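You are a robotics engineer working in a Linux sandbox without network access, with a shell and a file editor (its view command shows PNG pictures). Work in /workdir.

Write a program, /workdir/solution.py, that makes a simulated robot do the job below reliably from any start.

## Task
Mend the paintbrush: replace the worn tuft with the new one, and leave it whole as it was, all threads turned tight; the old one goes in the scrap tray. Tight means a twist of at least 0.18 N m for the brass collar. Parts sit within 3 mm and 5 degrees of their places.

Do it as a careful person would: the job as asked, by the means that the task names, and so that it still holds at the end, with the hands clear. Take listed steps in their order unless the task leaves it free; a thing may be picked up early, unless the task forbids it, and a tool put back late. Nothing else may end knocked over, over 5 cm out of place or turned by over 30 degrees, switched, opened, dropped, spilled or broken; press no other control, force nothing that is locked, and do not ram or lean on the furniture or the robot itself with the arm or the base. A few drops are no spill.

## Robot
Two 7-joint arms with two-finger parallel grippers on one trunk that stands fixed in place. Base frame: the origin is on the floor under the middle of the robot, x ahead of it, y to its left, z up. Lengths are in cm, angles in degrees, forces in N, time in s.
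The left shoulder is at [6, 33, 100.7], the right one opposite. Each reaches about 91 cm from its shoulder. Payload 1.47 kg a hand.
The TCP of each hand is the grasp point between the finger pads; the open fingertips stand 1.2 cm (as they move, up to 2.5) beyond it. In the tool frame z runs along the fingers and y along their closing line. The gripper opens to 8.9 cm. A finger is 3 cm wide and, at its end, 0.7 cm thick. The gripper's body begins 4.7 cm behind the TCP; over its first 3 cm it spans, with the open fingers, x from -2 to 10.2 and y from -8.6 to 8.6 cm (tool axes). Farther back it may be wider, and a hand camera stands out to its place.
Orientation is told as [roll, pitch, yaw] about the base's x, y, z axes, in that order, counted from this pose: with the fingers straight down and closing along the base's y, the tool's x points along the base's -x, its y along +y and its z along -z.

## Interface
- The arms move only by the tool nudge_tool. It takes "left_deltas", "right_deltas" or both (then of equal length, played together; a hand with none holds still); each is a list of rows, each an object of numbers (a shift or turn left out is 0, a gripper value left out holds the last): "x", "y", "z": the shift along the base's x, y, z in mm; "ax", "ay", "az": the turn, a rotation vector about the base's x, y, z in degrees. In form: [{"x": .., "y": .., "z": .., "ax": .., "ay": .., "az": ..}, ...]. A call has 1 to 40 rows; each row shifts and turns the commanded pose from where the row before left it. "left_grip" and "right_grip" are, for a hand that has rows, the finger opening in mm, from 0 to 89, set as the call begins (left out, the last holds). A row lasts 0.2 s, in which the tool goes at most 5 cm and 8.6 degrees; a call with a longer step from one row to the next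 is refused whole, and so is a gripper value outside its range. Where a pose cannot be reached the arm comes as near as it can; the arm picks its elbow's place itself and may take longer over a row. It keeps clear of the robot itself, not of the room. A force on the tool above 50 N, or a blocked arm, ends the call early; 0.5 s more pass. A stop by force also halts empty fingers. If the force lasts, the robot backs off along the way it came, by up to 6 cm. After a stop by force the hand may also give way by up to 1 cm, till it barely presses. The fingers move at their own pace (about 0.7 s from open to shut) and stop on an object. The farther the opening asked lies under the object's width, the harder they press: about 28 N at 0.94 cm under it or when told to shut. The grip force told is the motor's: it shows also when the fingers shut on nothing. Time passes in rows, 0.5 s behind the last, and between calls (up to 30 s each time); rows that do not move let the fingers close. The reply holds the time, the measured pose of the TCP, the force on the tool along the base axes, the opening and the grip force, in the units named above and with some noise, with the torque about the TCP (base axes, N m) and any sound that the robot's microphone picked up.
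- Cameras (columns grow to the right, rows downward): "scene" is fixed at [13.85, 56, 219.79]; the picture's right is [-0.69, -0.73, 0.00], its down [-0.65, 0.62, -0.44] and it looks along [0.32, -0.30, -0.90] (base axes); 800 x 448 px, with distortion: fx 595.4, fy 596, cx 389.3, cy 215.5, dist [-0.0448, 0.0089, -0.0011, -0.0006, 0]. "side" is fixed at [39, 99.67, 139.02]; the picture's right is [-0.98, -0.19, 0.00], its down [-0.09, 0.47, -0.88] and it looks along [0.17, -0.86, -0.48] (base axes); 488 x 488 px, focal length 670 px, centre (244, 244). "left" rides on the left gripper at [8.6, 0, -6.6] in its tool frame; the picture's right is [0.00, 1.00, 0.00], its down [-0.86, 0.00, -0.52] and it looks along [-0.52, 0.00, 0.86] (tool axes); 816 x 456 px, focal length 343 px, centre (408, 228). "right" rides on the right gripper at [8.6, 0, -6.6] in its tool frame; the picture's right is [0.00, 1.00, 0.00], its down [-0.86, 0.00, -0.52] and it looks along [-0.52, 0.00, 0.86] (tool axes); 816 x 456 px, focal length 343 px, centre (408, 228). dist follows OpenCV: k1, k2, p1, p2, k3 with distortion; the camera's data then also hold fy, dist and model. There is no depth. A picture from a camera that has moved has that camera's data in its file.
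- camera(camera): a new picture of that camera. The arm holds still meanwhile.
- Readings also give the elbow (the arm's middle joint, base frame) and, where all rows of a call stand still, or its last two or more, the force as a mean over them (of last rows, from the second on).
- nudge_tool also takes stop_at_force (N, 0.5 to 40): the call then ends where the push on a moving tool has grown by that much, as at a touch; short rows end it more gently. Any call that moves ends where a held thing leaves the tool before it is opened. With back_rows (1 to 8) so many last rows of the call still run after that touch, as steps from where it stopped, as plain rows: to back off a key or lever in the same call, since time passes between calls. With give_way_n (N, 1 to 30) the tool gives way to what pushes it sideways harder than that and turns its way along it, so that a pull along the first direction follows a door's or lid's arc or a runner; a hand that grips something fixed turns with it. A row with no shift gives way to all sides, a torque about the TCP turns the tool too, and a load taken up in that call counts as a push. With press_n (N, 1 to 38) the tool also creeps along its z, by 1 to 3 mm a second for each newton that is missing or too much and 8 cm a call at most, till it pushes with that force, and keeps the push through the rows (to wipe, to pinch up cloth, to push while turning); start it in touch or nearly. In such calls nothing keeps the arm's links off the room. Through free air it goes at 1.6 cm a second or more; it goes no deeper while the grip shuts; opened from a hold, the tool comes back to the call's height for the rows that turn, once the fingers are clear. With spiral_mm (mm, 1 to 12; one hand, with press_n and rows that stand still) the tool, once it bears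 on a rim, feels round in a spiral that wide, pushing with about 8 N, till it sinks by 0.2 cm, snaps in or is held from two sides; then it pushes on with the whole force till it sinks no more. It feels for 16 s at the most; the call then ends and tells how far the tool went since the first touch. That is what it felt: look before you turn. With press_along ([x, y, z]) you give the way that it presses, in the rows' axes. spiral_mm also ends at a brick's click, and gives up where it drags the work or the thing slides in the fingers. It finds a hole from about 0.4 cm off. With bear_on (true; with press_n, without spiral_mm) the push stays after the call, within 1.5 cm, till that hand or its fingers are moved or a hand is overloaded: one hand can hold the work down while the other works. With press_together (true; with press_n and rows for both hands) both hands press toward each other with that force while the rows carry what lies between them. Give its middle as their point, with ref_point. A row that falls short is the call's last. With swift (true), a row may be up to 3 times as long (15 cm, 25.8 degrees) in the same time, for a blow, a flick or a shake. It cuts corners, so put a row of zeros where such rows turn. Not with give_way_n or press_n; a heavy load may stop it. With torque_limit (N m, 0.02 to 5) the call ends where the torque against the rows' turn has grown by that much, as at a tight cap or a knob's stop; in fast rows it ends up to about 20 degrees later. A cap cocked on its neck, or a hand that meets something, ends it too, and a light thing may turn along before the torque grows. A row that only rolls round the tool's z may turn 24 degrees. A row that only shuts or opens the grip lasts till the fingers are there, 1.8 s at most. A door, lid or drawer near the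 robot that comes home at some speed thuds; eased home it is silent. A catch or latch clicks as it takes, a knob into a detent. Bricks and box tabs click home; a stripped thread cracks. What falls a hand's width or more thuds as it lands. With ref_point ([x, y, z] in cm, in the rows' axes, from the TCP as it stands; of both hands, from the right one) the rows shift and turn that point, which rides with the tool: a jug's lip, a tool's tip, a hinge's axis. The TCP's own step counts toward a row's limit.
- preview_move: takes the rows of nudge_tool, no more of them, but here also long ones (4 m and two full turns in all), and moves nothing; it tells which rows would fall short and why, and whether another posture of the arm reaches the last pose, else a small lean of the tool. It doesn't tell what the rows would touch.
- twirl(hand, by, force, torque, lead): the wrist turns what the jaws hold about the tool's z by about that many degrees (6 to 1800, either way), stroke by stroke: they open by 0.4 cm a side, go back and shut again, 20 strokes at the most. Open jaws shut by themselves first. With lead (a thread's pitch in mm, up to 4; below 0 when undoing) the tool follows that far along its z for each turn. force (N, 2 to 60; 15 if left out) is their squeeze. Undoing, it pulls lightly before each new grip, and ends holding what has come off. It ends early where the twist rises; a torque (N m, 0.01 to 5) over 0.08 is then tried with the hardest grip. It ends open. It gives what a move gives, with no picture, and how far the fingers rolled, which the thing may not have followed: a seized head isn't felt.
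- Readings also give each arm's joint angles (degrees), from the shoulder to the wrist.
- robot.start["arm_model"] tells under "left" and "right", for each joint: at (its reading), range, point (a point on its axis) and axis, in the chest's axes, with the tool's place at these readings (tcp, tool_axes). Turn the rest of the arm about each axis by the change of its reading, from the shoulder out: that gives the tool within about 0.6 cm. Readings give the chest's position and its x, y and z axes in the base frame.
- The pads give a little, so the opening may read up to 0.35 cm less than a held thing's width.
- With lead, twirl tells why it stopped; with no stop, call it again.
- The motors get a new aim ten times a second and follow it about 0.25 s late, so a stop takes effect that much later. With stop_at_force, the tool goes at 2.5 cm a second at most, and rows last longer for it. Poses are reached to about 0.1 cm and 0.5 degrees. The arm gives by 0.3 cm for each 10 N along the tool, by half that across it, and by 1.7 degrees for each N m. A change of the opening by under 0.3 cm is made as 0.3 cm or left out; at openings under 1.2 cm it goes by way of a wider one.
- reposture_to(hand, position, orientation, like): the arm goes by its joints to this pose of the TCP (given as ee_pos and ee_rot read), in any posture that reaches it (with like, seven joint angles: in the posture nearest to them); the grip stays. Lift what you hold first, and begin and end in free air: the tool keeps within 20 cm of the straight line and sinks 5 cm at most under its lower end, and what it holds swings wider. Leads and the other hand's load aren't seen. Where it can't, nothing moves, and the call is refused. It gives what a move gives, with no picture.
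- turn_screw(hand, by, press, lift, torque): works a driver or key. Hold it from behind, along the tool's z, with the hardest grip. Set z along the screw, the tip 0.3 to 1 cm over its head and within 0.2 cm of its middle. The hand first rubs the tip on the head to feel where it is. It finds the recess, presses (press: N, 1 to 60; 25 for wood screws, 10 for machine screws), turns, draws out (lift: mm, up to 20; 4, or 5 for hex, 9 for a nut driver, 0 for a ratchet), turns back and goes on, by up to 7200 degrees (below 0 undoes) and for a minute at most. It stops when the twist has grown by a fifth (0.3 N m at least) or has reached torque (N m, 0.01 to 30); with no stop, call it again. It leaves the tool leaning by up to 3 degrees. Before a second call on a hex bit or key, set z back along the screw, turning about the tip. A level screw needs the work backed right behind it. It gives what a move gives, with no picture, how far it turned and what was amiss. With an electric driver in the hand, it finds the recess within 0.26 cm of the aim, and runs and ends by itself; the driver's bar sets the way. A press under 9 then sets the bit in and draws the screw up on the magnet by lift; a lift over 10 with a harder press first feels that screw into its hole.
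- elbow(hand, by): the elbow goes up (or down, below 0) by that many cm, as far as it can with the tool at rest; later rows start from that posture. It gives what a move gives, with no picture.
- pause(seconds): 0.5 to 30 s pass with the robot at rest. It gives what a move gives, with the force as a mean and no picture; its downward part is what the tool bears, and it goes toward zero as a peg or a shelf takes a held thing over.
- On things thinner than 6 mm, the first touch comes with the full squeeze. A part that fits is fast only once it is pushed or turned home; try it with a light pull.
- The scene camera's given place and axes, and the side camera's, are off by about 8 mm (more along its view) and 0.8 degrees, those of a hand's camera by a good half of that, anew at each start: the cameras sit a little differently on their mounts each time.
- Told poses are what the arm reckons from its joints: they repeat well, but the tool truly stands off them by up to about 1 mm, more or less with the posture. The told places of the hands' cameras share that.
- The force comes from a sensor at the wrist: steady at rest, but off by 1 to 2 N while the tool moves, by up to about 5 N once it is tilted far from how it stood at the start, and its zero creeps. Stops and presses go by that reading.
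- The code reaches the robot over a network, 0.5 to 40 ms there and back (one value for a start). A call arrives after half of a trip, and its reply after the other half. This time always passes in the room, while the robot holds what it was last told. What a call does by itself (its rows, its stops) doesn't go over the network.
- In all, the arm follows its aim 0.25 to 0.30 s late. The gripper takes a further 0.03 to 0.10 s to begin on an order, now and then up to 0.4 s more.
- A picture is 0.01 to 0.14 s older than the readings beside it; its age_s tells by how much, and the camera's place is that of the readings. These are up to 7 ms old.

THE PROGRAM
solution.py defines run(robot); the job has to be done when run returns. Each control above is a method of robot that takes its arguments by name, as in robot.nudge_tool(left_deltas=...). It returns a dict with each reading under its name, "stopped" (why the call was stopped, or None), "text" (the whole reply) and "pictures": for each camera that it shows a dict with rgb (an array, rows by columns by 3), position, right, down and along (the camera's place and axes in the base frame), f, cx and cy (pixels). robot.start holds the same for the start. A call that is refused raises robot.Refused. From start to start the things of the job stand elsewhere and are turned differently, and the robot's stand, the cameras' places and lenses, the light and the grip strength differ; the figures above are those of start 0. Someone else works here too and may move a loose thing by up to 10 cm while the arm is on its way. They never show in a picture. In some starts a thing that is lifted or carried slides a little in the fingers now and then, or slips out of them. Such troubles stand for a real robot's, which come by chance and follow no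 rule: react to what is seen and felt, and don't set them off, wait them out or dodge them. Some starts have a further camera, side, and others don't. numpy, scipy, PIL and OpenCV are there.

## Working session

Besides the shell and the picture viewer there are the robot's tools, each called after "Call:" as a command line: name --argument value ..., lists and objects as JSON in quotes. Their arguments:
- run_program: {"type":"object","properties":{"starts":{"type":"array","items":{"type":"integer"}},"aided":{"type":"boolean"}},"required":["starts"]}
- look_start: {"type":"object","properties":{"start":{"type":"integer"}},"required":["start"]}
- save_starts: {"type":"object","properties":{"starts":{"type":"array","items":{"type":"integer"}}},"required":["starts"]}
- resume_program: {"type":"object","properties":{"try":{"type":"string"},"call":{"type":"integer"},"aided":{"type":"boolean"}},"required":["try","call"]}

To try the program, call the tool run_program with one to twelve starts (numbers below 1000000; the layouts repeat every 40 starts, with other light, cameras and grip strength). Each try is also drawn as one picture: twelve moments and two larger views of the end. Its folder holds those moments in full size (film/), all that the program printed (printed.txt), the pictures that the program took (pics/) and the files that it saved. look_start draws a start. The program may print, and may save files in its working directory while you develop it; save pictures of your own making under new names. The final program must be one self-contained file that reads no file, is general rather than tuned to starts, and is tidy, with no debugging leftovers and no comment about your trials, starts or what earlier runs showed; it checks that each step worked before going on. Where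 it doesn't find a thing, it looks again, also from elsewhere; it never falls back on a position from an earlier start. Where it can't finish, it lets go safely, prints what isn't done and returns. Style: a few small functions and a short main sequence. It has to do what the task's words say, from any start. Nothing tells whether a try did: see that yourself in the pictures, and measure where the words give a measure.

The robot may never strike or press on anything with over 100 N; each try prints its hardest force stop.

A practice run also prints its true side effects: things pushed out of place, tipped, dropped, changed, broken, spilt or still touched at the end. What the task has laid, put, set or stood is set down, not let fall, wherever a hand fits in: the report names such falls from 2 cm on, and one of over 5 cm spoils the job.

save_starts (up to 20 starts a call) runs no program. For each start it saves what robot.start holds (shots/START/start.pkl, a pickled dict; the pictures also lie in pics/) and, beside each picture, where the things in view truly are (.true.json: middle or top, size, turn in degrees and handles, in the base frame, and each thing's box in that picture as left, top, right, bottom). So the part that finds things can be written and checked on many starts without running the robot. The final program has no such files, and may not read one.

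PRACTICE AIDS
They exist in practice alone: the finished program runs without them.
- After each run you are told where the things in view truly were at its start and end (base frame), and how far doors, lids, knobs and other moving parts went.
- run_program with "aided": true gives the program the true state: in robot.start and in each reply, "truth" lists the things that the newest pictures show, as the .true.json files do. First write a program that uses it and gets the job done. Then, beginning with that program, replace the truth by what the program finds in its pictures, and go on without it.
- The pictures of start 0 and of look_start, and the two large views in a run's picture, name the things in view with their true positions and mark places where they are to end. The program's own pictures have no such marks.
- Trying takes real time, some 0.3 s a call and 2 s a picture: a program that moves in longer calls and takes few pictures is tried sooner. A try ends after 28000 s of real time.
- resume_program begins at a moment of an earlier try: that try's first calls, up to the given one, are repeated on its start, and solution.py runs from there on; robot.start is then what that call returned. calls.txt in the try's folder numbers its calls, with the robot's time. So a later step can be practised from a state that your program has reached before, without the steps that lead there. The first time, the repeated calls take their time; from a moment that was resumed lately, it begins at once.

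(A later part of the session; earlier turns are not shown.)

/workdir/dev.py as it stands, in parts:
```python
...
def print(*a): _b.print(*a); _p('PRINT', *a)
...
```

View /workdir/runs/040_start2017/film.png

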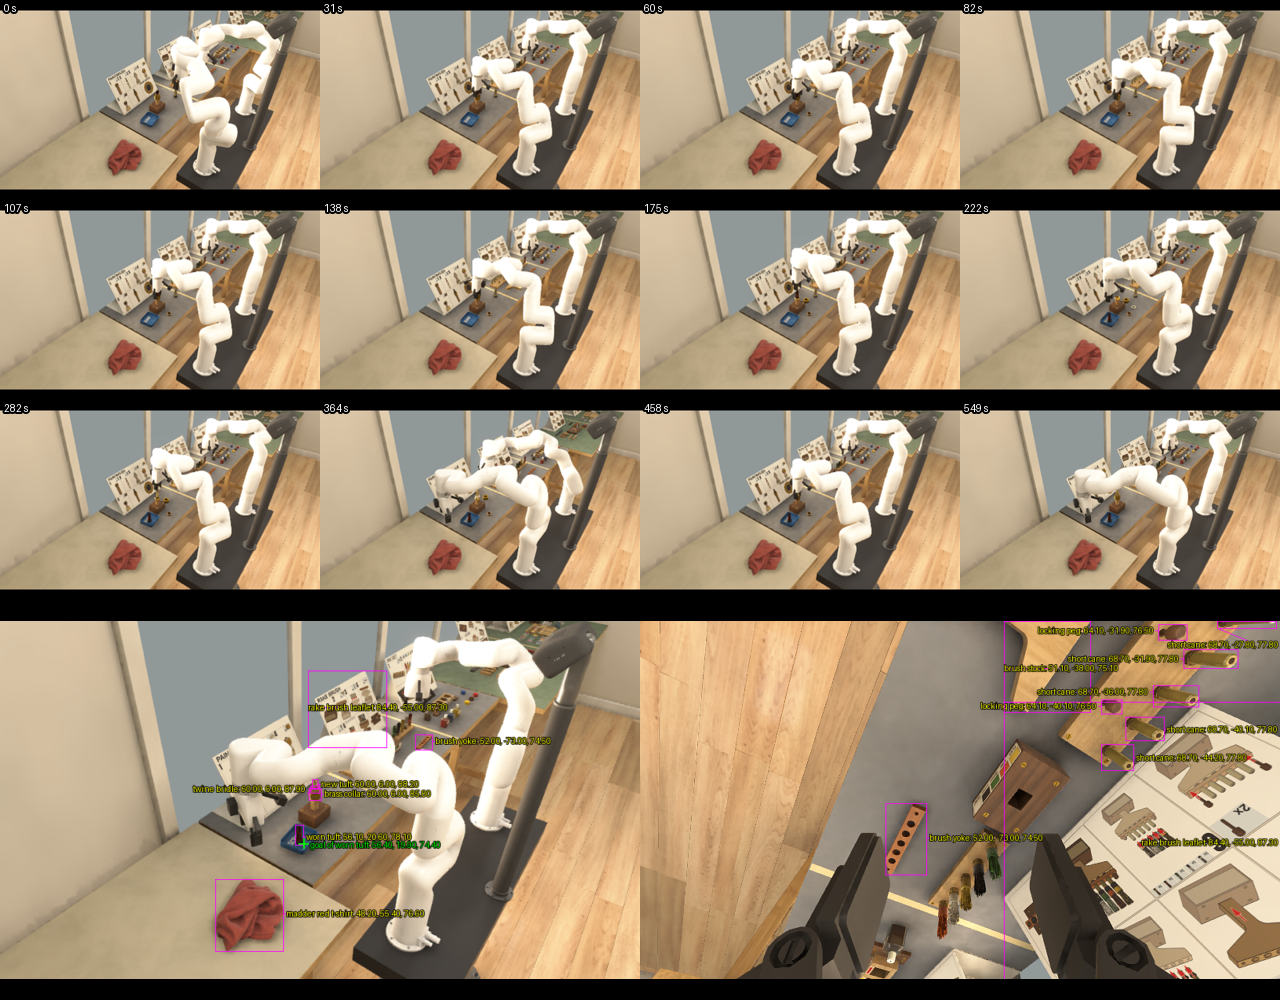

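```bash
cd /workdir && ls runs/040_start2017 runs/040_start2017/film && cat runs/040_start2017/printed.txt && sed -n 1,12p runs/040_start2017/calls.txt && ls runs/040_start2017/pics | head -80
```

```text
runs/040_start2017:
calls.txt
film
film.png
pics
printed.txt
solution.py

runs/040_start2017/film:
00_0s.png
01_31s.png
02_60s.png
03_82s.png
04_107s.png
05_138s.png
06_175s.png
07_222s.png
08_282s.png
09_364s.png
10_458s.png
11_549s.png
Trying again: the brass collar slipped out.
The brush is mended.
1 1.7 s reposture_to
2 3.8 s reposture_to
3 3.8 s camera
4 4.0 s camera
5 6.3 s nudge_tool
6 8.8 s nudge_tool
7 8.8 s camera
8 11.2 s nudge_tool
9 11.2 s camera
10 14.0 s nudge_tool
11 14.0 s camera
12 16.8 s nudge_tool
000_left.json
000_left.png
000_right.json
000_right.png
000_scene.json
000_scene.png
000_side.json
000_side.png
003_left.json
003_left.png
004_right.json
004_right.png
008_left.json
008_left.png
010_left.json
010_left.png
013_left.json
013_left.png
015_left.json
015_left.png
018_left.json
018_left.png
030_left.json
030_left.png
038_left.json
038_left.png
040_left.json
040_left.png
046_left.json
046_left.png
048_left.json
048_left.png
111_left.json
111_left.png
115_left.json
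115_left.png
125_left.json
125_left.png
128_left.json
128_left.png
140_left.json
140_left.png
149_left.json
149_left.png
151_left.json
151_left.png
163_left.json
163_left.png
172_left.json
172_left.png
174_left.json
174_left.png
182_left.json
182_left.png
189_left.json
189_left.png
198_left.json
198_left.png
200_left.json
200_left.png
206_left.json
206_left.png
218_left.json
218_left.png
227_left.json
227_left.png
229_left.json
229_left.png
235_left.json
235_left.png
243_left.json
243_left.png
246_left.json
246_left.png
248_left.json
248_left.png
250_left.json
250_left.png
252_left.json
252_left.png
```

```bash
cd /workdir && cat > sheet040.py <<'E'
import sys,glob,os
from PIL import Image, ImageDraw
def sheet(files,out,w=408,h=228,cols=4):
    rows=(len(files)+cols-1)//cols
    im=Image.new('RGB',(cols*w,rows*h))
    for i,f in enumerate(files):
        p=Image.open(f).convert('RGB').resize((w,h))
        ImageDraw.Draw(p).text((4,4),f.split('/')[1][-9:]+' '+os.path.basename(f),fill=(255,0,0))
        im.paste(p,((i%cols)*w,(i//cols)*h))
    im.save(out)
if __name__=='__main__':
    fs=[f for f in sorted(glob.glob('runs/040_start2017/pics/*.png')) if 225<=int(os.path.basename(f)[:3])<=290]
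    print(len(fs))
    sheet(fs[:20],'s2017.png')
    last=[sorted(glob.glob(d+'/pics/*.png'))[-1] for d in sorted(glob.glob('runs/040_*'))]
    sheet(last,'s040last.png',w=544,h=304,cols=3)
E
python sheet040.py
```

```text
17
```

View /workdir/s2017.png

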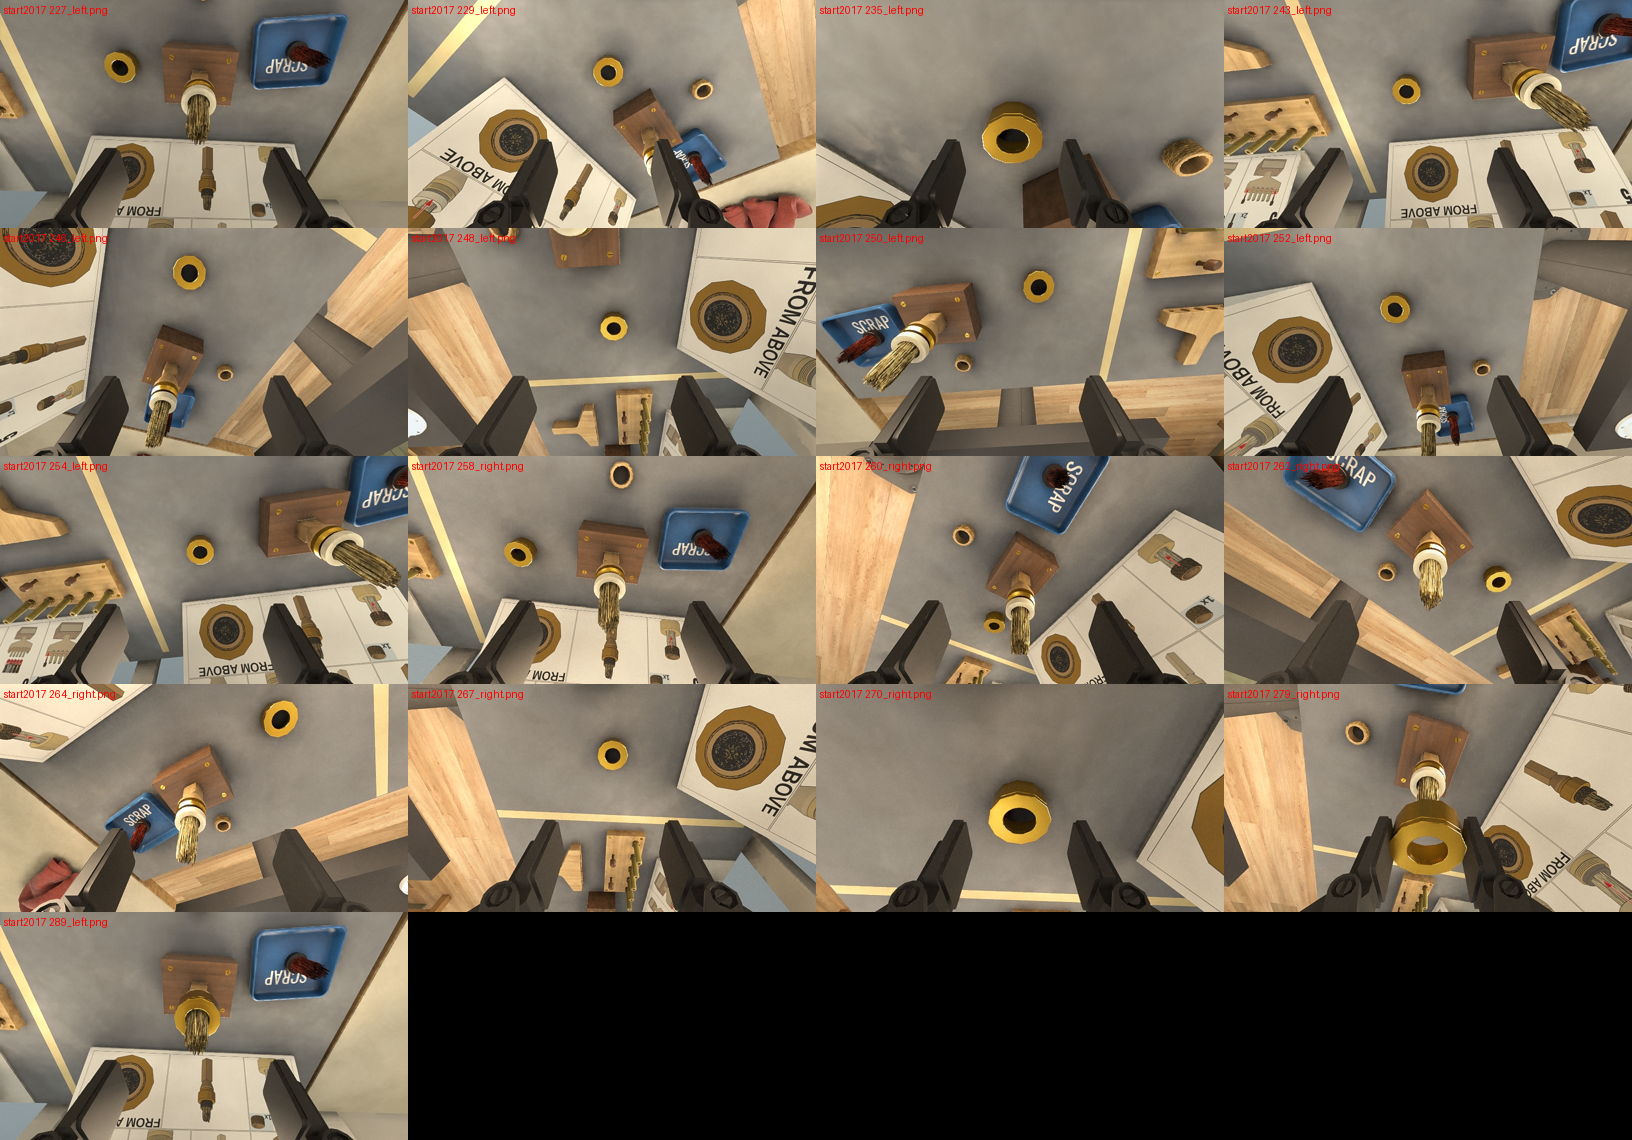

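View /workdir/s040last.png

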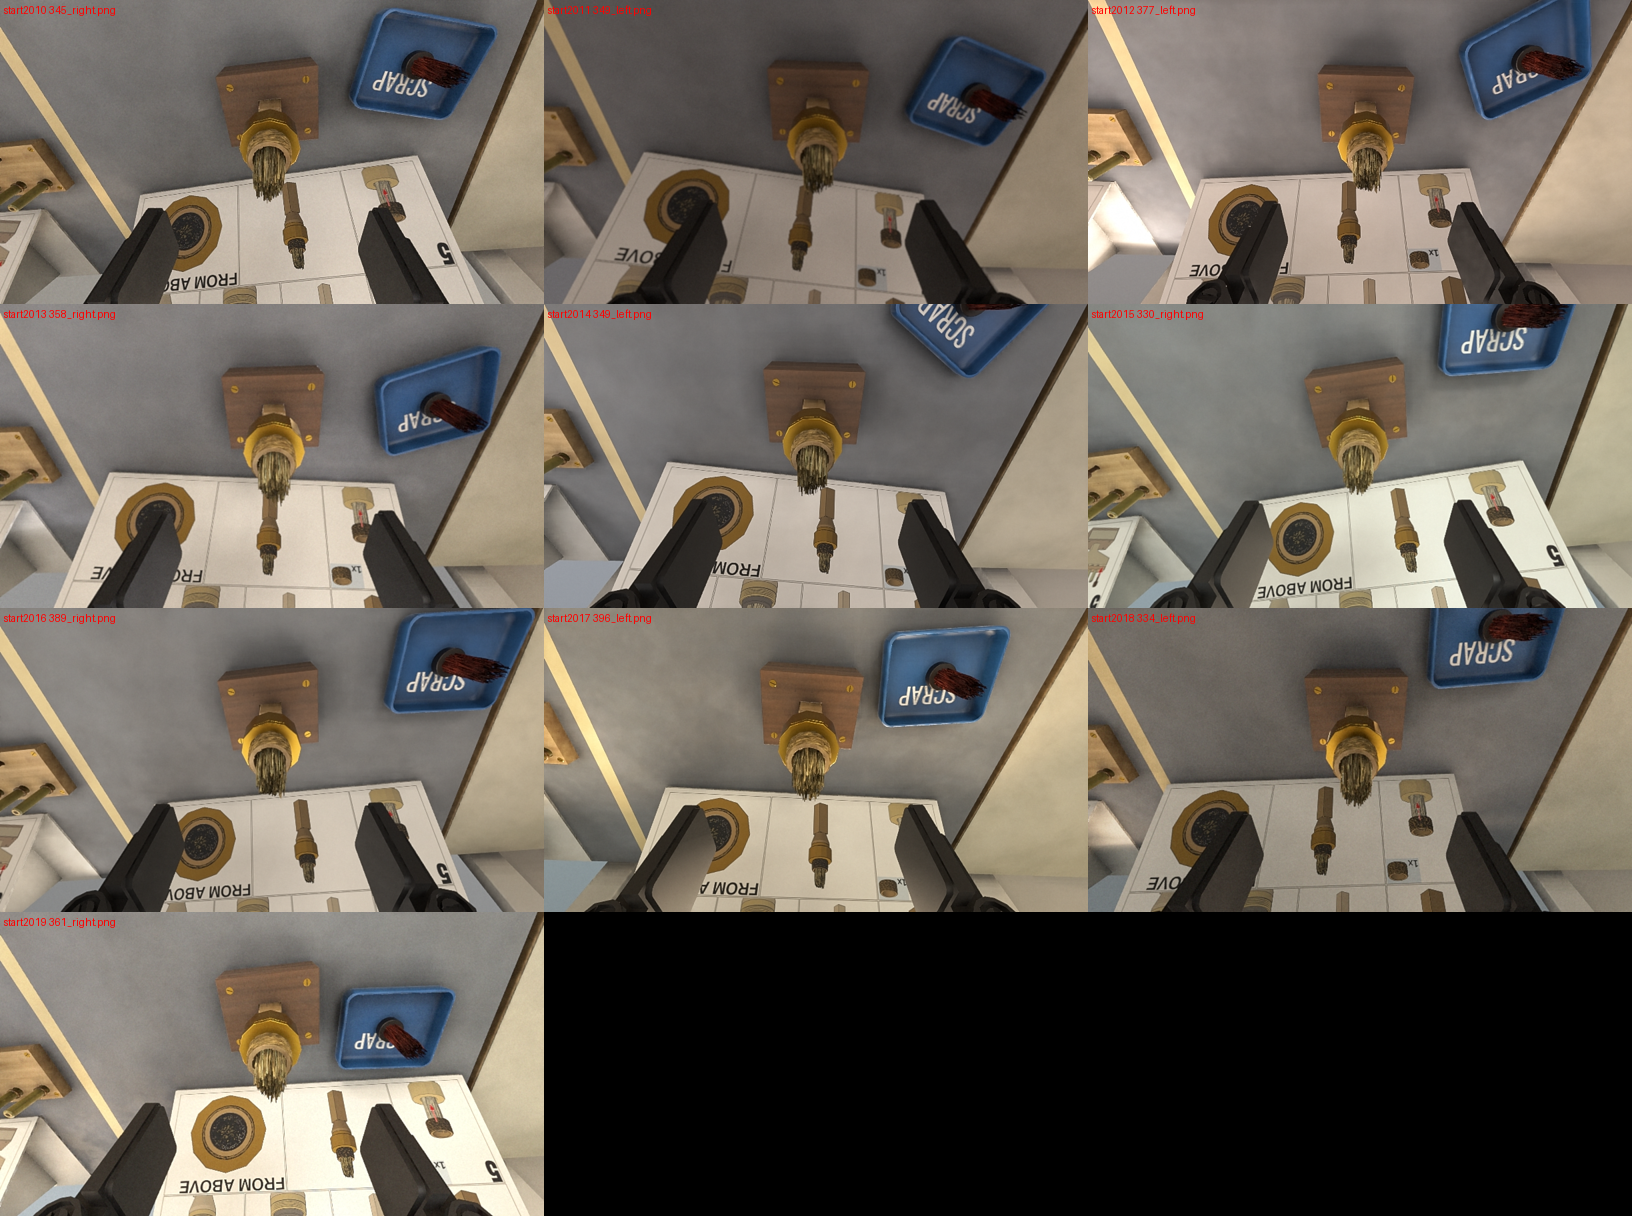

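Call:
run_program --starts '[2020,2021,2022,2023,2024,2025,2026,2027,2028,2029]' --aided false

```text
start 2020: the program ran to its end; ended at 511 s after 327 calls; force stops 0; side effects: none; picture: runs/041_start2020/film.png
truly, at the start (base frame, cm): new tuft middle [56.6, -20.4, 77.7], turned 69.0 degrees; twine bridle middle [60.0, 1.0, 87.9], turned -90.0 degrees; brass collar middle [60.0, 1.0, 85.8], turned -90.0 degrees; worn tuft middle [60.0, 1.0, 88.2], turned -90.0 degrees; scrap tray top [53.0, 18.4, 74.4], turned -107.0 degrees; scrap tray middle [53.0, 18.4, 75.3], turned -107.0 degrees; paintbrush handle middle [60.0, 1.0, 79.9], turned -90.0 degrees; madder red t-shirt middle [48.2, 50.4, 76.6], its own corners (two of the hem, then the upper outer ends) [[50.0, 49.7, 74.1], [46.6, 55.5, 74.1], [44.4, 59.1, 74.5], [54.8, 43.1, 74.1]], the middle of its top edge [48.1, 61.9, 74.1], 24% lying open
truly, at the end (base frame, cm): new tuft middle [60.0, 1.1, 88.2], turned 86.0 degrees; twine bridle middle [59.9, 1.0, 87.9], turned -91.0 degrees; brass collar middle [60.0, 1.0, 85.8], turned 59.0 degrees; worn tuft middle [52.7, 19.1, 78.1], turned -76.0 degrees; scrap tray top [53.0, 18.4, 74.4], turned -107.0 degrees; madder red t-shirt middle [48.2, 50.4, 76.6], its own corners (two of the hem, then the upper outer ends) [[50.0, 49.7, 74.1], [46.6, 55.5, 74.1], [44.4, 59.1, 74.5], [54.8, 43.1, 74.1]], the middle of its top edge [48.1, 61.9, 74.1], 24% lying open; brush stock middle [51.1, -43.0, 75.1], turned -90.0 degrees; locking peg middle [64.1, -45.1, 76.5], turned -90.0 degrees; short cane middle [68.7, -49.2, 77.8], turned -90.0 degrees; short cane middle [68.7, -45.1, 77.8], turned -90.0 degrees; locking peg middle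 [64.1, -36.9, 76.5], turned -90.0 degrees; short cane middle [68.7, -41.0, 77.8], turned -90.0 degrees; short cane middle [68.7, -36.9, 77.8], turned -90.0 degrees; short cane middle [68.7, -32.8, 77.8], turned -90.0 degrees; brush yoke middle [52.0, -78.0, 74.5], turned -87.0 degrees; rake brush leaflet middle [84.4, -60.0, 87.3], turned -90.0 degrees
The brush is mended.

start 2021: the program ran to its end; ended at 489 s after 344 calls; force stops 0; side effects: none; picture: runs/041_start2021/film.png
truly, at the start (base frame, cm): new tuft middle [60.0, -9.5, 77.7], turned 74.0 degrees; twine bridle middle [60.0, 1.0, 87.9], turned -90.0 degrees; brass collar middle [60.0, 1.0, 85.8], turned -90.0 degrees; worn tuft middle [60.0, 1.0, 88.2], turned -90.0 degrees; scrap tray top [50.8, 18.3, 74.4], turned -109.0 degrees; scrap tray middle [50.8, 18.3, 75.3], turned -109.0 degrees; paintbrush handle middle [60.0, 1.0, 79.9], turned -90.0 degrees
truly, at the end (base frame, cm): new tuft middle [60.0, 1.0, 88.2], turned 58.0 degrees; twine bridle middle [60.1, 1.0, 87.9], turned -90.0 degrees; brass collar middle [60.0, 1.0, 85.8], turned 58.0 degrees; worn tuft middle [50.7, 18.8, 78.1], turned -76.0 degrees; scrap tray top [50.8, 18.3, 74.4], turned -109.0 degrees; madder red t-shirt middle [48.2, 50.4, 76.6], its own corners (two of the hem, then the upper outer ends) [[50.0, 49.6, 74.1], [46.6, 55.5, 74.1], [44.4, 59.1, 74.5], [54.8, 43.1, 74.1]], the middle of its top edge [48.2, 61.9, 74.1], 24% lying open; brush stock middle [51.1, -43.0, 75.1], turned -90.0 degrees; locking peg middle [64.1, -45.1, 76.5], turned -90.0 degrees; short cane middle [68.7, -49.2, 77.8], turned -90.0 degrees; short cane middle [68.7, -45.1, 77.8], turned -90.0 degrees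; locking peg middle [64.1, -36.9, 76.5], turned -90.0 degrees; short cane middle [68.7, -41.0, 77.8], turned -90.0 degrees; short cane middle [68.7, -36.9, 77.8], turned -90.0 degrees; short cane middle [68.7, -32.8, 77.8], turned -90.0 degrees; brush yoke middle [52.0, -78.0, 74.5], turned -87.0 degrees; rake brush leaflet middle [84.4, -60.0, 87.3], turned -90.0 degrees
The brush is mended.

start 2022: the program ran to its end; ended at 503 s after 319 calls; force stops 0; side effects: none; picture: runs/041_start2022/film.png
truly, at the start (base frame, cm): new tuft middle [57.8, -25.0, 77.7], turned 107.0 degrees; twine bridle middle [60.0, 1.0, 87.9], turned -90.0 degrees; brass collar middle [60.0, 1.0, 85.8], turned -90.0 degrees; worn tuft middle [60.0, 1.0, 88.2], turned -90.0 degrees; scrap tray top [57.1, 18.2, 74.4], turned -114.0 degrees; scrap tray middle [57.1, 18.2, 75.3], turned -114.0 degrees; paintbrush handle middle [60.0, 1.0, 79.9], turned -90.0 degrees; madder red t-shirt middle [48.2, 50.4, 76.6], its own corners (two of the hem, then the upper outer ends) [[50.0, 49.7, 74.1], [46.6, 55.5, 74.1], [44.4, 59.1, 74.5], [54.8, 43.1, 74.1]], the middle of its top edge [48.1, 61.9, 74.1], 24% lying open
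truly, at the end (base frame, cm): new tuft middle [60.0, 1.1, 88.2], turned 129.0 degrees; twine bridle middle [60.0, 1.0, 87.9], turned -75.0 degrees; brass collar middle [60.0, 1.0, 85.8], turned 58.0 degrees; worn tuft middle [57.0, 19.0, 78.1], turned -74.0 degrees; scrap tray top [57.1, 18.2, 74.4], turned -114.0 degrees; madder red t-shirt middle [48.2, 50.4, 76.6], its own corners (two of the hem, then the upper outer ends) [[50.0, 49.7, 74.1], [46.6, 55.5, 74.1], [44.4, 59.1, 74.5], [54.8, 43.1, 74.1]], the middle of its top edge [48.1, 61.9, 74.1], 24% lying open; brush stock middle [51.1, -43.0, 75.1], turned -90.0 degrees; locking peg middle [64.1, -45.1, 76.5], turned -90.0 degrees; short cane middle [68.7, -49.2, 77.8], turned -90.0 degrees; short cane middle [68.7, -45.1, 77.8], turned -90.0 degrees; locking peg middle [64.1, -36.9, 76.5], turned -90.0 degrees; short cane middle [68.7, -41.0, 77.8], turned -90.0 degrees; short cane middle [68.7, -36.9, 77.8], turned -90.0 degrees; short cane middle [68.7, -32.8, 77.8], turned -90.0 degrees; brush yoke middle [52.0, -78.0, 74.5], turned -87.0 degrees; rake brush leaflet middle [84.4, -60.0, 87.3], turned -90.0 degrees
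The brush is mended.

start 2023: the program ran to its end; ended at 717 s after 457 calls; force stops 0; side effects: none; picture: runs/041_start2023/film.png
truly, at the start (base frame, cm): new tuft middle [63.9, -18.7, 77.7], turned 132.0 degrees; twine bridle middle [60.0, -9.0, 87.9], turned -90.0 degrees; brass collar middle [60.0, -9.0, 85.8], turned -90.0 degrees; worn tuft middle [60.0, -9.0, 88.2], turned -90.0 degrees; scrap tray top [62.7, 8.9, 74.4], turned -69.0 degrees; paintbrush handle middle [60.0, -9.0, 79.9], turned -90.0 degrees; scrap tray middle [62.7, 8.9, 75.3], turned -69.0 degrees; madder red t-shirt middle [48.2, 40.4, 76.6], its own corners (two of the hem, then the upper outer ends) [[50.0, 39.7, 74.1], [46.6, 45.5, 74.1], [44.4, 49.1, 74.5], [54.8, 33.1, 74.1]], the middle of its top edge [48.2, 51.9, 74.1], 24% lying open
truly, at the end (base frame, cm): new tuft middle [60.0, -9.0, 88.2], turned -13.0 degrees; twine bridle middle [59.9, -8.9, 87.9], turned -112.0 degrees; brass collar middle [60.0, -9.0, 85.8], turned -159.0 degrees; worn tuft middle [62.7, 9.2, 78.1], turned -77.0 degrees; scrap tray top [62.7, 8.9, 74.4], turned -69.0 degrees; madder red t-shirt middle [48.2, 40.4, 76.6], its own corners (two of the hem, then the upper outer ends) [[50.0, 39.7, 74.1], [46.6, 45.5, 74.1], [44.4, 49.1, 74.5], [54.8, 33.1, 74.1]], the middle of its top edge [48.2, 51.9, 74.1], 24% lying open; brush stock middle [51.1, -53.0, 75.1], turned -90.0 degrees; locking peg middle [64.1, -46.9, 76.5], turned -90.0 degrees; locking peg middle [64.1, -55.1, 76.5], turned -90.0 degrees; short cane middle [68.7, -51.0, 77.8], turned -90.0 degrees; short cane middle [68.7, -46.9, 77.8], turned -90.0 degrees; short cane middle [68.7, -55.1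, 77.8], turned -90.0 degrees; short cane middle [68.7, -42.8, 77.8], turned -90.0 degrees; short cane middle [68.7, -59.2, 77.8], turned -90.0 degrees; rake brush leaflet middle [84.4, -70.0, 87.3], turned -90.0 degrees
Trying again: the brass collar slipped out.
Trying again: the brass collar slipped out.
Trying again: the brass collar is not where it was.
Trying again: the twine bridle slipped out.
The brush is mended.

start 2024: the program ran to its end; ended at 527 s after 344 calls; force stops 0; side effects: none; picture: runs/041_start2024/film.png
truly, at the start (base frame, cm): new tuft middle [56.7, -11.6, 77.7], turned -70.0 degrees; twine bridle middle [60.0, 1.0, 87.9], turned -90.0 degrees; brass collar middle [60.0, 1.0, 85.8], turned -90.0 degrees; worn tuft middle [60.0, 1.0, 88.2], turned -90.0 degrees; scrap tray top [55.3, 13.8, 74.4], turned -59.0 degrees; scrap tray middle [55.3, 13.8, 75.3], turned -59.0 degrees; paintbrush handle middle [60.0, 1.0, 79.9], turned -90.0 degrees; madder red t-shirt middle [48.2, 50.4, 76.6], its own corners (two of the hem, then the upper outer ends) [[50.0, 49.6, 74.1], [46.6, 55.5, 74.1], [44.4, 59.1, 74.5], [54.8, 43.1, 74.1]], the middle of its top edge [48.2, 61.9, 74.1], 24% lying open
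truly, at the end (base frame, cm): new tuft middle [60.0, 1.0, 88.2], turned -61.0 degrees; twine bridle middle [59.9, 1.0, 87.9], turned -90.0 degrees; brass collar middle [60.0, 1.0, 85.8], turned 72.0 degrees; worn tuft middle [55.1, 14.3, 78.1], turned -80.0 degrees; scrap tray top [55.3, 13.8, 74.4], turned -59.0 degrees; madder red t-shirt middle [48.2, 50.4, 76.6], its own corners (two of the hem, then the upper outer ends) [[50.0, 49.6, 74.1], [46.6, 55.5, 74.1], [44.4, 59.1, 74.5], [54.8, 43.1, 74.1]], the middle of its top edge [48.2, 61.9, 74.1], 24% lying open; brush stock middle [51.1, -43.0, 75.1], turned -90.0 degrees; locking peg middle [64.1, -45.1, 76.5], turned -90.0 degrees; short cane middle [68.7, -49.2, 77.8], turned -90.0 degrees; short cane middle [68.7, -45.1, 77.8], turned -90.0 degrees; locking peg middle [64.1, -36.9, 76.5], turned -90.0 degrees; short cane middle [68.7, -41.0, 77.8], turned -90.0 degrees; short cane middle [68.7, -36.9, 77.8], turned -90.0 degrees; short cane middle [68.7, -32.8, 77.8], turned -90.0 degrees; brush yoke middle [52.0, -78.0, 74.5], turned -87.0 degrees; rake brush leaflet middle [84.4, -60.0, 87.3], turned -90.0 degrees
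Trying again: the brass collar is not where it was.
The brush is mended.

start 2025: the program ran to its end; ended at 489 s after 336 calls; force stops 0; side effects: none; picture: runs/041_start2025/film.png
truly, at the start (base frame, cm): new tuft middle [57.4, 14.3, 77.7], turned -30.0 degrees; twine bridle middle [65.0, 11.0, 87.9], turned -90.0 degrees; brass collar middle [65.0, 11.0, 85.8], turned -90.0 degrees; worn tuft middle [65.0, 11.0, 88.2], turned -90.0 degrees; scrap tray top [57.9, 28.0, 74.4], turned -105.0 degrees; scrap tray middle [57.9, 28.0, 75.3], turned -105.0 degrees; paintbrush handle middle [65.0, 11.0, 79.9], turned -90.0 degrees; locking peg middle [69.1, -26.9, 76.5], turned -90.0 degrees; brush stock middle [56.1, -33.0, 75.1], turned -90.0 degrees; short cane middle [73.7, -22.8, 77.8], turned -90.0 degrees; short cane middle [73.7, -26.9, 77.8], turned -90.0 degrees; locking peg middle [69.1, -35.1, 76.5], turned -90.0 degrees; short cane middle [73.7, -31.0, 77.8], turned -90.0 degrees; short cane middle [73.7, -35.1, 77.8], turned -90.0 degrees
truly, at the end (base frame, cm): new tuft middle [65.0, 11.0, 88.2], turned -31.0 degrees; twine bridle middle [64.9, 11.1, 87.9], turned -72.0 degrees; brass collar middle [65.0, 11.0, 85.8], turned 71.0 degrees; worn tuft middle [57.6, 28.5, 78.1], turned -75.0 degrees; scrap tray top [57.9, 28.0, 74.4], turned -105.0 degrees; madder red t-shirt middle [53.2, 60.4, 76.6], its own corners (two of the hem, then the upper outer ends) [[55.0, 59.7, 74.1], [51.6, 65.5, 74.1], [49.4, 69.1, 74.5], [59.8, 53.1, 74.1]], the middle of its top edge [53.1, 71.9, 74.1], 24% lying open; brush stock middle [56.1, -33.0, 75.1], turned -90.0 degrees; brush yoke middle [57.0, -68.0, 74.5], turned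 -87.0 degrees; locking peg middle [69.1, -35.1, 76.5], turned -90.0 degrees; short cane middle [73.7, -39.2, 77.8], turned -90.0 degrees; scrap tray middle [57.9, 28.0, 75.3], turned -105.0 degrees; short cane middle [73.7, -35.1, 77.8], turned -90.0 degrees; locking peg middle [69.1, -26.9, 76.5], turned -90.0 degrees; short cane middle [73.7, -31.0, 77.8], turned -90.0 degrees; short cane middle [73.7, -26.9, 77.8], turned -90.0 degrees; rake brush leaflet middle [89.4, -50.0, 87.3], turned -90.0 degrees
The brush is mended.

start 2026: the program ran to its end; ended at 501 s after 335 calls; force stops 0; side effects: none; picture: runs/041_start2026/film.png
truly, at the start (base frame, cm): new tuft middle [50.9, -8.1, 77.7], turned 85.0 degrees; twine bridle middle [65.0, -9.0, 87.9], turned -90.0 degrees; brass collar middle [65.0, -9.0, 85.8], turned -90.0 degrees; worn tuft middle [65.0, -9.0, 88.2], turned -90.0 degrees; scrap tray top [56.5, 6.4, 74.4], turned -76.0 degrees; scrap tray middle [56.5, 6.4, 75.3], turned -76.0 degrees
truly, at the end (base frame, cm): new tuft middle [65.0, -9.0, 88.2], turned 75.0 degrees; twine bridle middle [65.0, -9.0, 87.9], turned -110.0 degrees; brass collar middle [65.0, -9.0, 85.8], turned -99.0 degrees; worn tuft middle [56.1, 7.0, 78.1], turned -69.0 degrees; scrap tray top [56.5, 6.4, 74.4], turned -76.0 degrees; madder red t-shirt middle [53.2, 40.4, 76.6], its own corners (two of the hem, then the upper outer ends) [[55.0, 39.6, 74.1], [51.6, 45.5, 74.1], [49.4, 49.1, 74.5], [59.8, 33.1, 74.1]], the middle of its top edge [53.2, 51.9, 74.1], 24% lying open; brush stock middle [56.1, -53.0, 75.1], turned -90.0 degrees; locking peg middle [69.1, -46.9, 76.5], turned -90.0 degrees; locking peg middle [69.1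, -55.1, 76.5], turned -90.0 degrees; short cane middle [73.7, -51.0, 77.8], turned -90.0 degrees; short cane middle [73.7, -46.9, 77.8], turned -90.0 degrees; short cane middle [73.7, -55.1, 77.8], turned -90.0 degrees; short cane middle [73.7, -42.8, 77.8], turned -90.0 degrees; short cane middle [73.7, -59.2, 77.8], turned -90.0 degrees
Trying again: the clamp ring is not where it was.
The brush is mended.

start 2027: the program ran to its end; ended at 465 s after 309 calls; force stops 0; side effects: none; picture: runs/041_start2027/film.png
truly, at the start (base frame, cm): new tuft middle [49.3, -1.0, 77.7], turned -90.0 degrees; twine bridle middle [60.0, 6.0, 87.9], turned -90.0 degrees; brass collar middle [60.0, 6.0, 85.8], turned -90.0 degrees; worn tuft middle [60.0, 6.0, 88.2], turned -90.0 degrees; scrap tray top [53.0, 22.7, 74.4], turned -76.0 degrees; scrap tray middle [53.0, 22.7, 75.3], turned -76.0 degrees; paintbrush handle middle [60.0, 6.0, 79.9], turned -90.0 degrees
truly, at the end (base frame, cm): new tuft middle [60.0, 6.0, 88.2], turned -81.0 degrees; twine bridle middle [60.0, 6.0, 87.9], turned -60.0 degrees; brass collar middle [60.0, 6.0, 85.8], turned 65.0 degrees; worn tuft middle [52.7, 23.1, 78.1], turned -74.0 degrees; scrap tray top [53.0, 22.7, 74.4], turned -76.0 degrees; madder red t-shirt middle [48.2, 55.4, 76.6], its own corners (two of the hem, then the upper outer ends) [[50.0, 54.7, 74.1], [46.6, 60.5, 74.1], [44.4, 64.1, 74.5], [54.8, 48.1, 74.1]], the middle of its top edge [48.1, 66.9, 74.1], 24% lying open; brush stock middle [51.1, -38.0, 75.1], turned -90.0 degrees; locking peg middle [64.1, -40.1, 76.5], turned -90.0 degrees; short cane middle [68.7, -44.2, 77.8], turned -90.0 degrees; short cane middle [68.7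, -40.1, 77.8], turned -90.0 degrees; locking peg middle [64.1, -31.9, 76.5], turned -90.0 degrees; short cane middle [68.7, -36.0, 77.8], turned -90.0 degrees; short cane middle [68.7, -31.9, 77.8], turned -90.0 degrees; brush yoke middle [52.0, -73.0, 74.5], turned -87.0 degrees; short cane middle [68.7, -27.8, 77.8], turned -90.0 degrees; scrap tray middle [53.0, 22.7, 75.3], turned -76.0 degrees
The brush is mended.

start 2028: the program ran to its end; ended at 473 s after 311 calls; force stops 0; side effects: none; picture: runs/041_start2028/film.png
truly, at the start (base frame, cm): new tuft middle [57.4, -14.1, 77.7], turned -7.0 degrees; twine bridle middle [60.0, 1.0, 87.9], turned -90.0 degrees; brass collar middle [60.0, 1.0, 85.8], turned -90.0 degrees; worn tuft middle [60.0, 1.0, 88.2], turned -90.0 degrees; scrap tray top [50.3, 16.9, 74.4], turned -106.0 degrees; scrap tray middle [50.3, 16.9, 75.3], turned -106.0 degrees; paintbrush handle middle [60.0, 1.0, 79.9], turned -90.0 degrees
truly, at the end (base frame, cm): new tuft middle [60.0, 1.0, 88.2], turned 4.0 degrees; twine bridle middle [60.1, 1.0, 87.9], turned -90.0 degrees; brass collar middle [60.0, 1.0, 85.8], turned 58.0 degrees; worn tuft middle [50.1, 17.5, 78.1], turned -78.0 degrees; scrap tray top [50.3, 16.9, 74.4], turned -106.0 degrees; madder red t-shirt middle [48.2, 50.4, 76.6], its own corners (two of the hem, then the upper outer ends) [[50.0, 49.6, 74.1], [46.6, 55.5, 74.1], [44.4, 59.1, 74.5], [54.8, 43.1, 74.1]], the middle of its top edge [48.2, 61.9, 74.1], 24% lying open; brush stock middle [51.1, -43.0, 75.1], turned -90.0 degrees; locking peg middle [64.1, -45.1, 76.5], turned -90.0 degrees; short cane middle [68.7, -49.2, 77.8], turned -90.0 degrees; short cane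 middle [68.7, -45.1, 77.8], turned -90.0 degrees; locking peg middle [64.1, -36.9, 76.5], turned -90.0 degrees; short cane middle [68.7, -41.0, 77.8], turned -90.0 degrees; short cane middle [68.7, -36.9, 77.8], turned -90.0 degrees; short cane middle [68.7, -32.8, 77.8], turned -90.0 degrees; brush yoke middle [52.0, -78.0, 74.5], turned -87.0 degrees; rake brush leaflet middle [84.4, -60.0, 87.3], turned -90.0 degrees
The brush is mended.

start 2029: the program ran to its end; ended at 538 s after 348 calls; force stops 0; side effects: none; picture: runs/041_start2029/film.png
truly, at the start (base frame, cm): new tuft middle [62.6, -20.5, 77.7], turned 159.0 degrees; twine bridle middle [60.0, 6.0, 87.9], turned -90.0 degrees; brass collar middle [60.0, 6.0, 85.8], turned -90.0 degrees; worn tuft middle [60.0, 6.0, 88.2], turned -90.0 degrees; scrap tray top [56.4, 20.9, 74.4], turned -103.0 degrees; paintbrush handle middle [60.0, 6.0, 79.9], turned -90.0 degrees; locking peg middle [64.1, -31.9, 76.5], turned -90.0 degrees; brush stock middle [51.1, -38.0, 75.1], turned -90.0 degrees; short cane middle [68.7, -27.8, 77.8], turned -90.0 degrees; short cane middle [68.7, -31.9, 77.8], turned -90.0 degrees; locking peg middle [64.1, -40.1, 76.5], turned -90.0 degrees; scrap tray middle [56.4, 20.9, 75.3], turned -103.0 degrees; short cane middle [68.7, -36.0, 77.8], turned -90.0 degrees; short cane middle [68.7, -40.1, 77.8], turned -90.0 degrees
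truly, at the end (base frame, cm): new tuft middle [60.0, 6.0, 88.2], turned 169.0 degrees; twine bridle middle [60.1, 6.0, 87.9], turned -115.0 degrees; brass collar middle [60.0, 6.0, 85.8], turned 63.0 degrees; worn tuft middle [56.3, 21.6, 78.1], turned -75.0 degrees; scrap tray top [56.4, 20.9, 74.4], turned -103.0 degrees; madder red t-shirt middle [48.2, 55.4, 76.6], its own corners (two of the hem, then the upper outer ends) [[50.0, 54.6, 74.1], [46.6, 60.5, 74.1], [44.4, 64.1, 74.5], [54.8, 48.1, 74.1]], the middle of its top edge [48.2, 66.9, 74.1], 24% lying open; brush stock middle [51.1, -38.0, 75.1], turned -90.0 degrees; locking peg middle [64.1, -40.1, 76.5], turned -90.0 degrees; short cane middle [68.7, -44.2, 77.8], turned -90.0 degrees; short cane middle [68.7, -40.1, 77.8], turned -90.0 degrees; locking peg middle [64.1, -31.9, 76.5], turned -90.0 degrees; short cane middle [68.7, -36.0, 77.8], turned -90.0 degrees; short cane middle [68.7, -31.9, 77.8], turned -90.0 degrees; brush yoke middle [52.0, -73.0, 74.5], turned -87.0 degrees; short cane middle [68.7, -27.8, 77.8], turned -90.0 degrees; rake brush leaflet middle [84.4, -55.0, 87.3], turned -90.0 degrees
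Trying again: the twine bridle slipped out.
The brush is mended.
```

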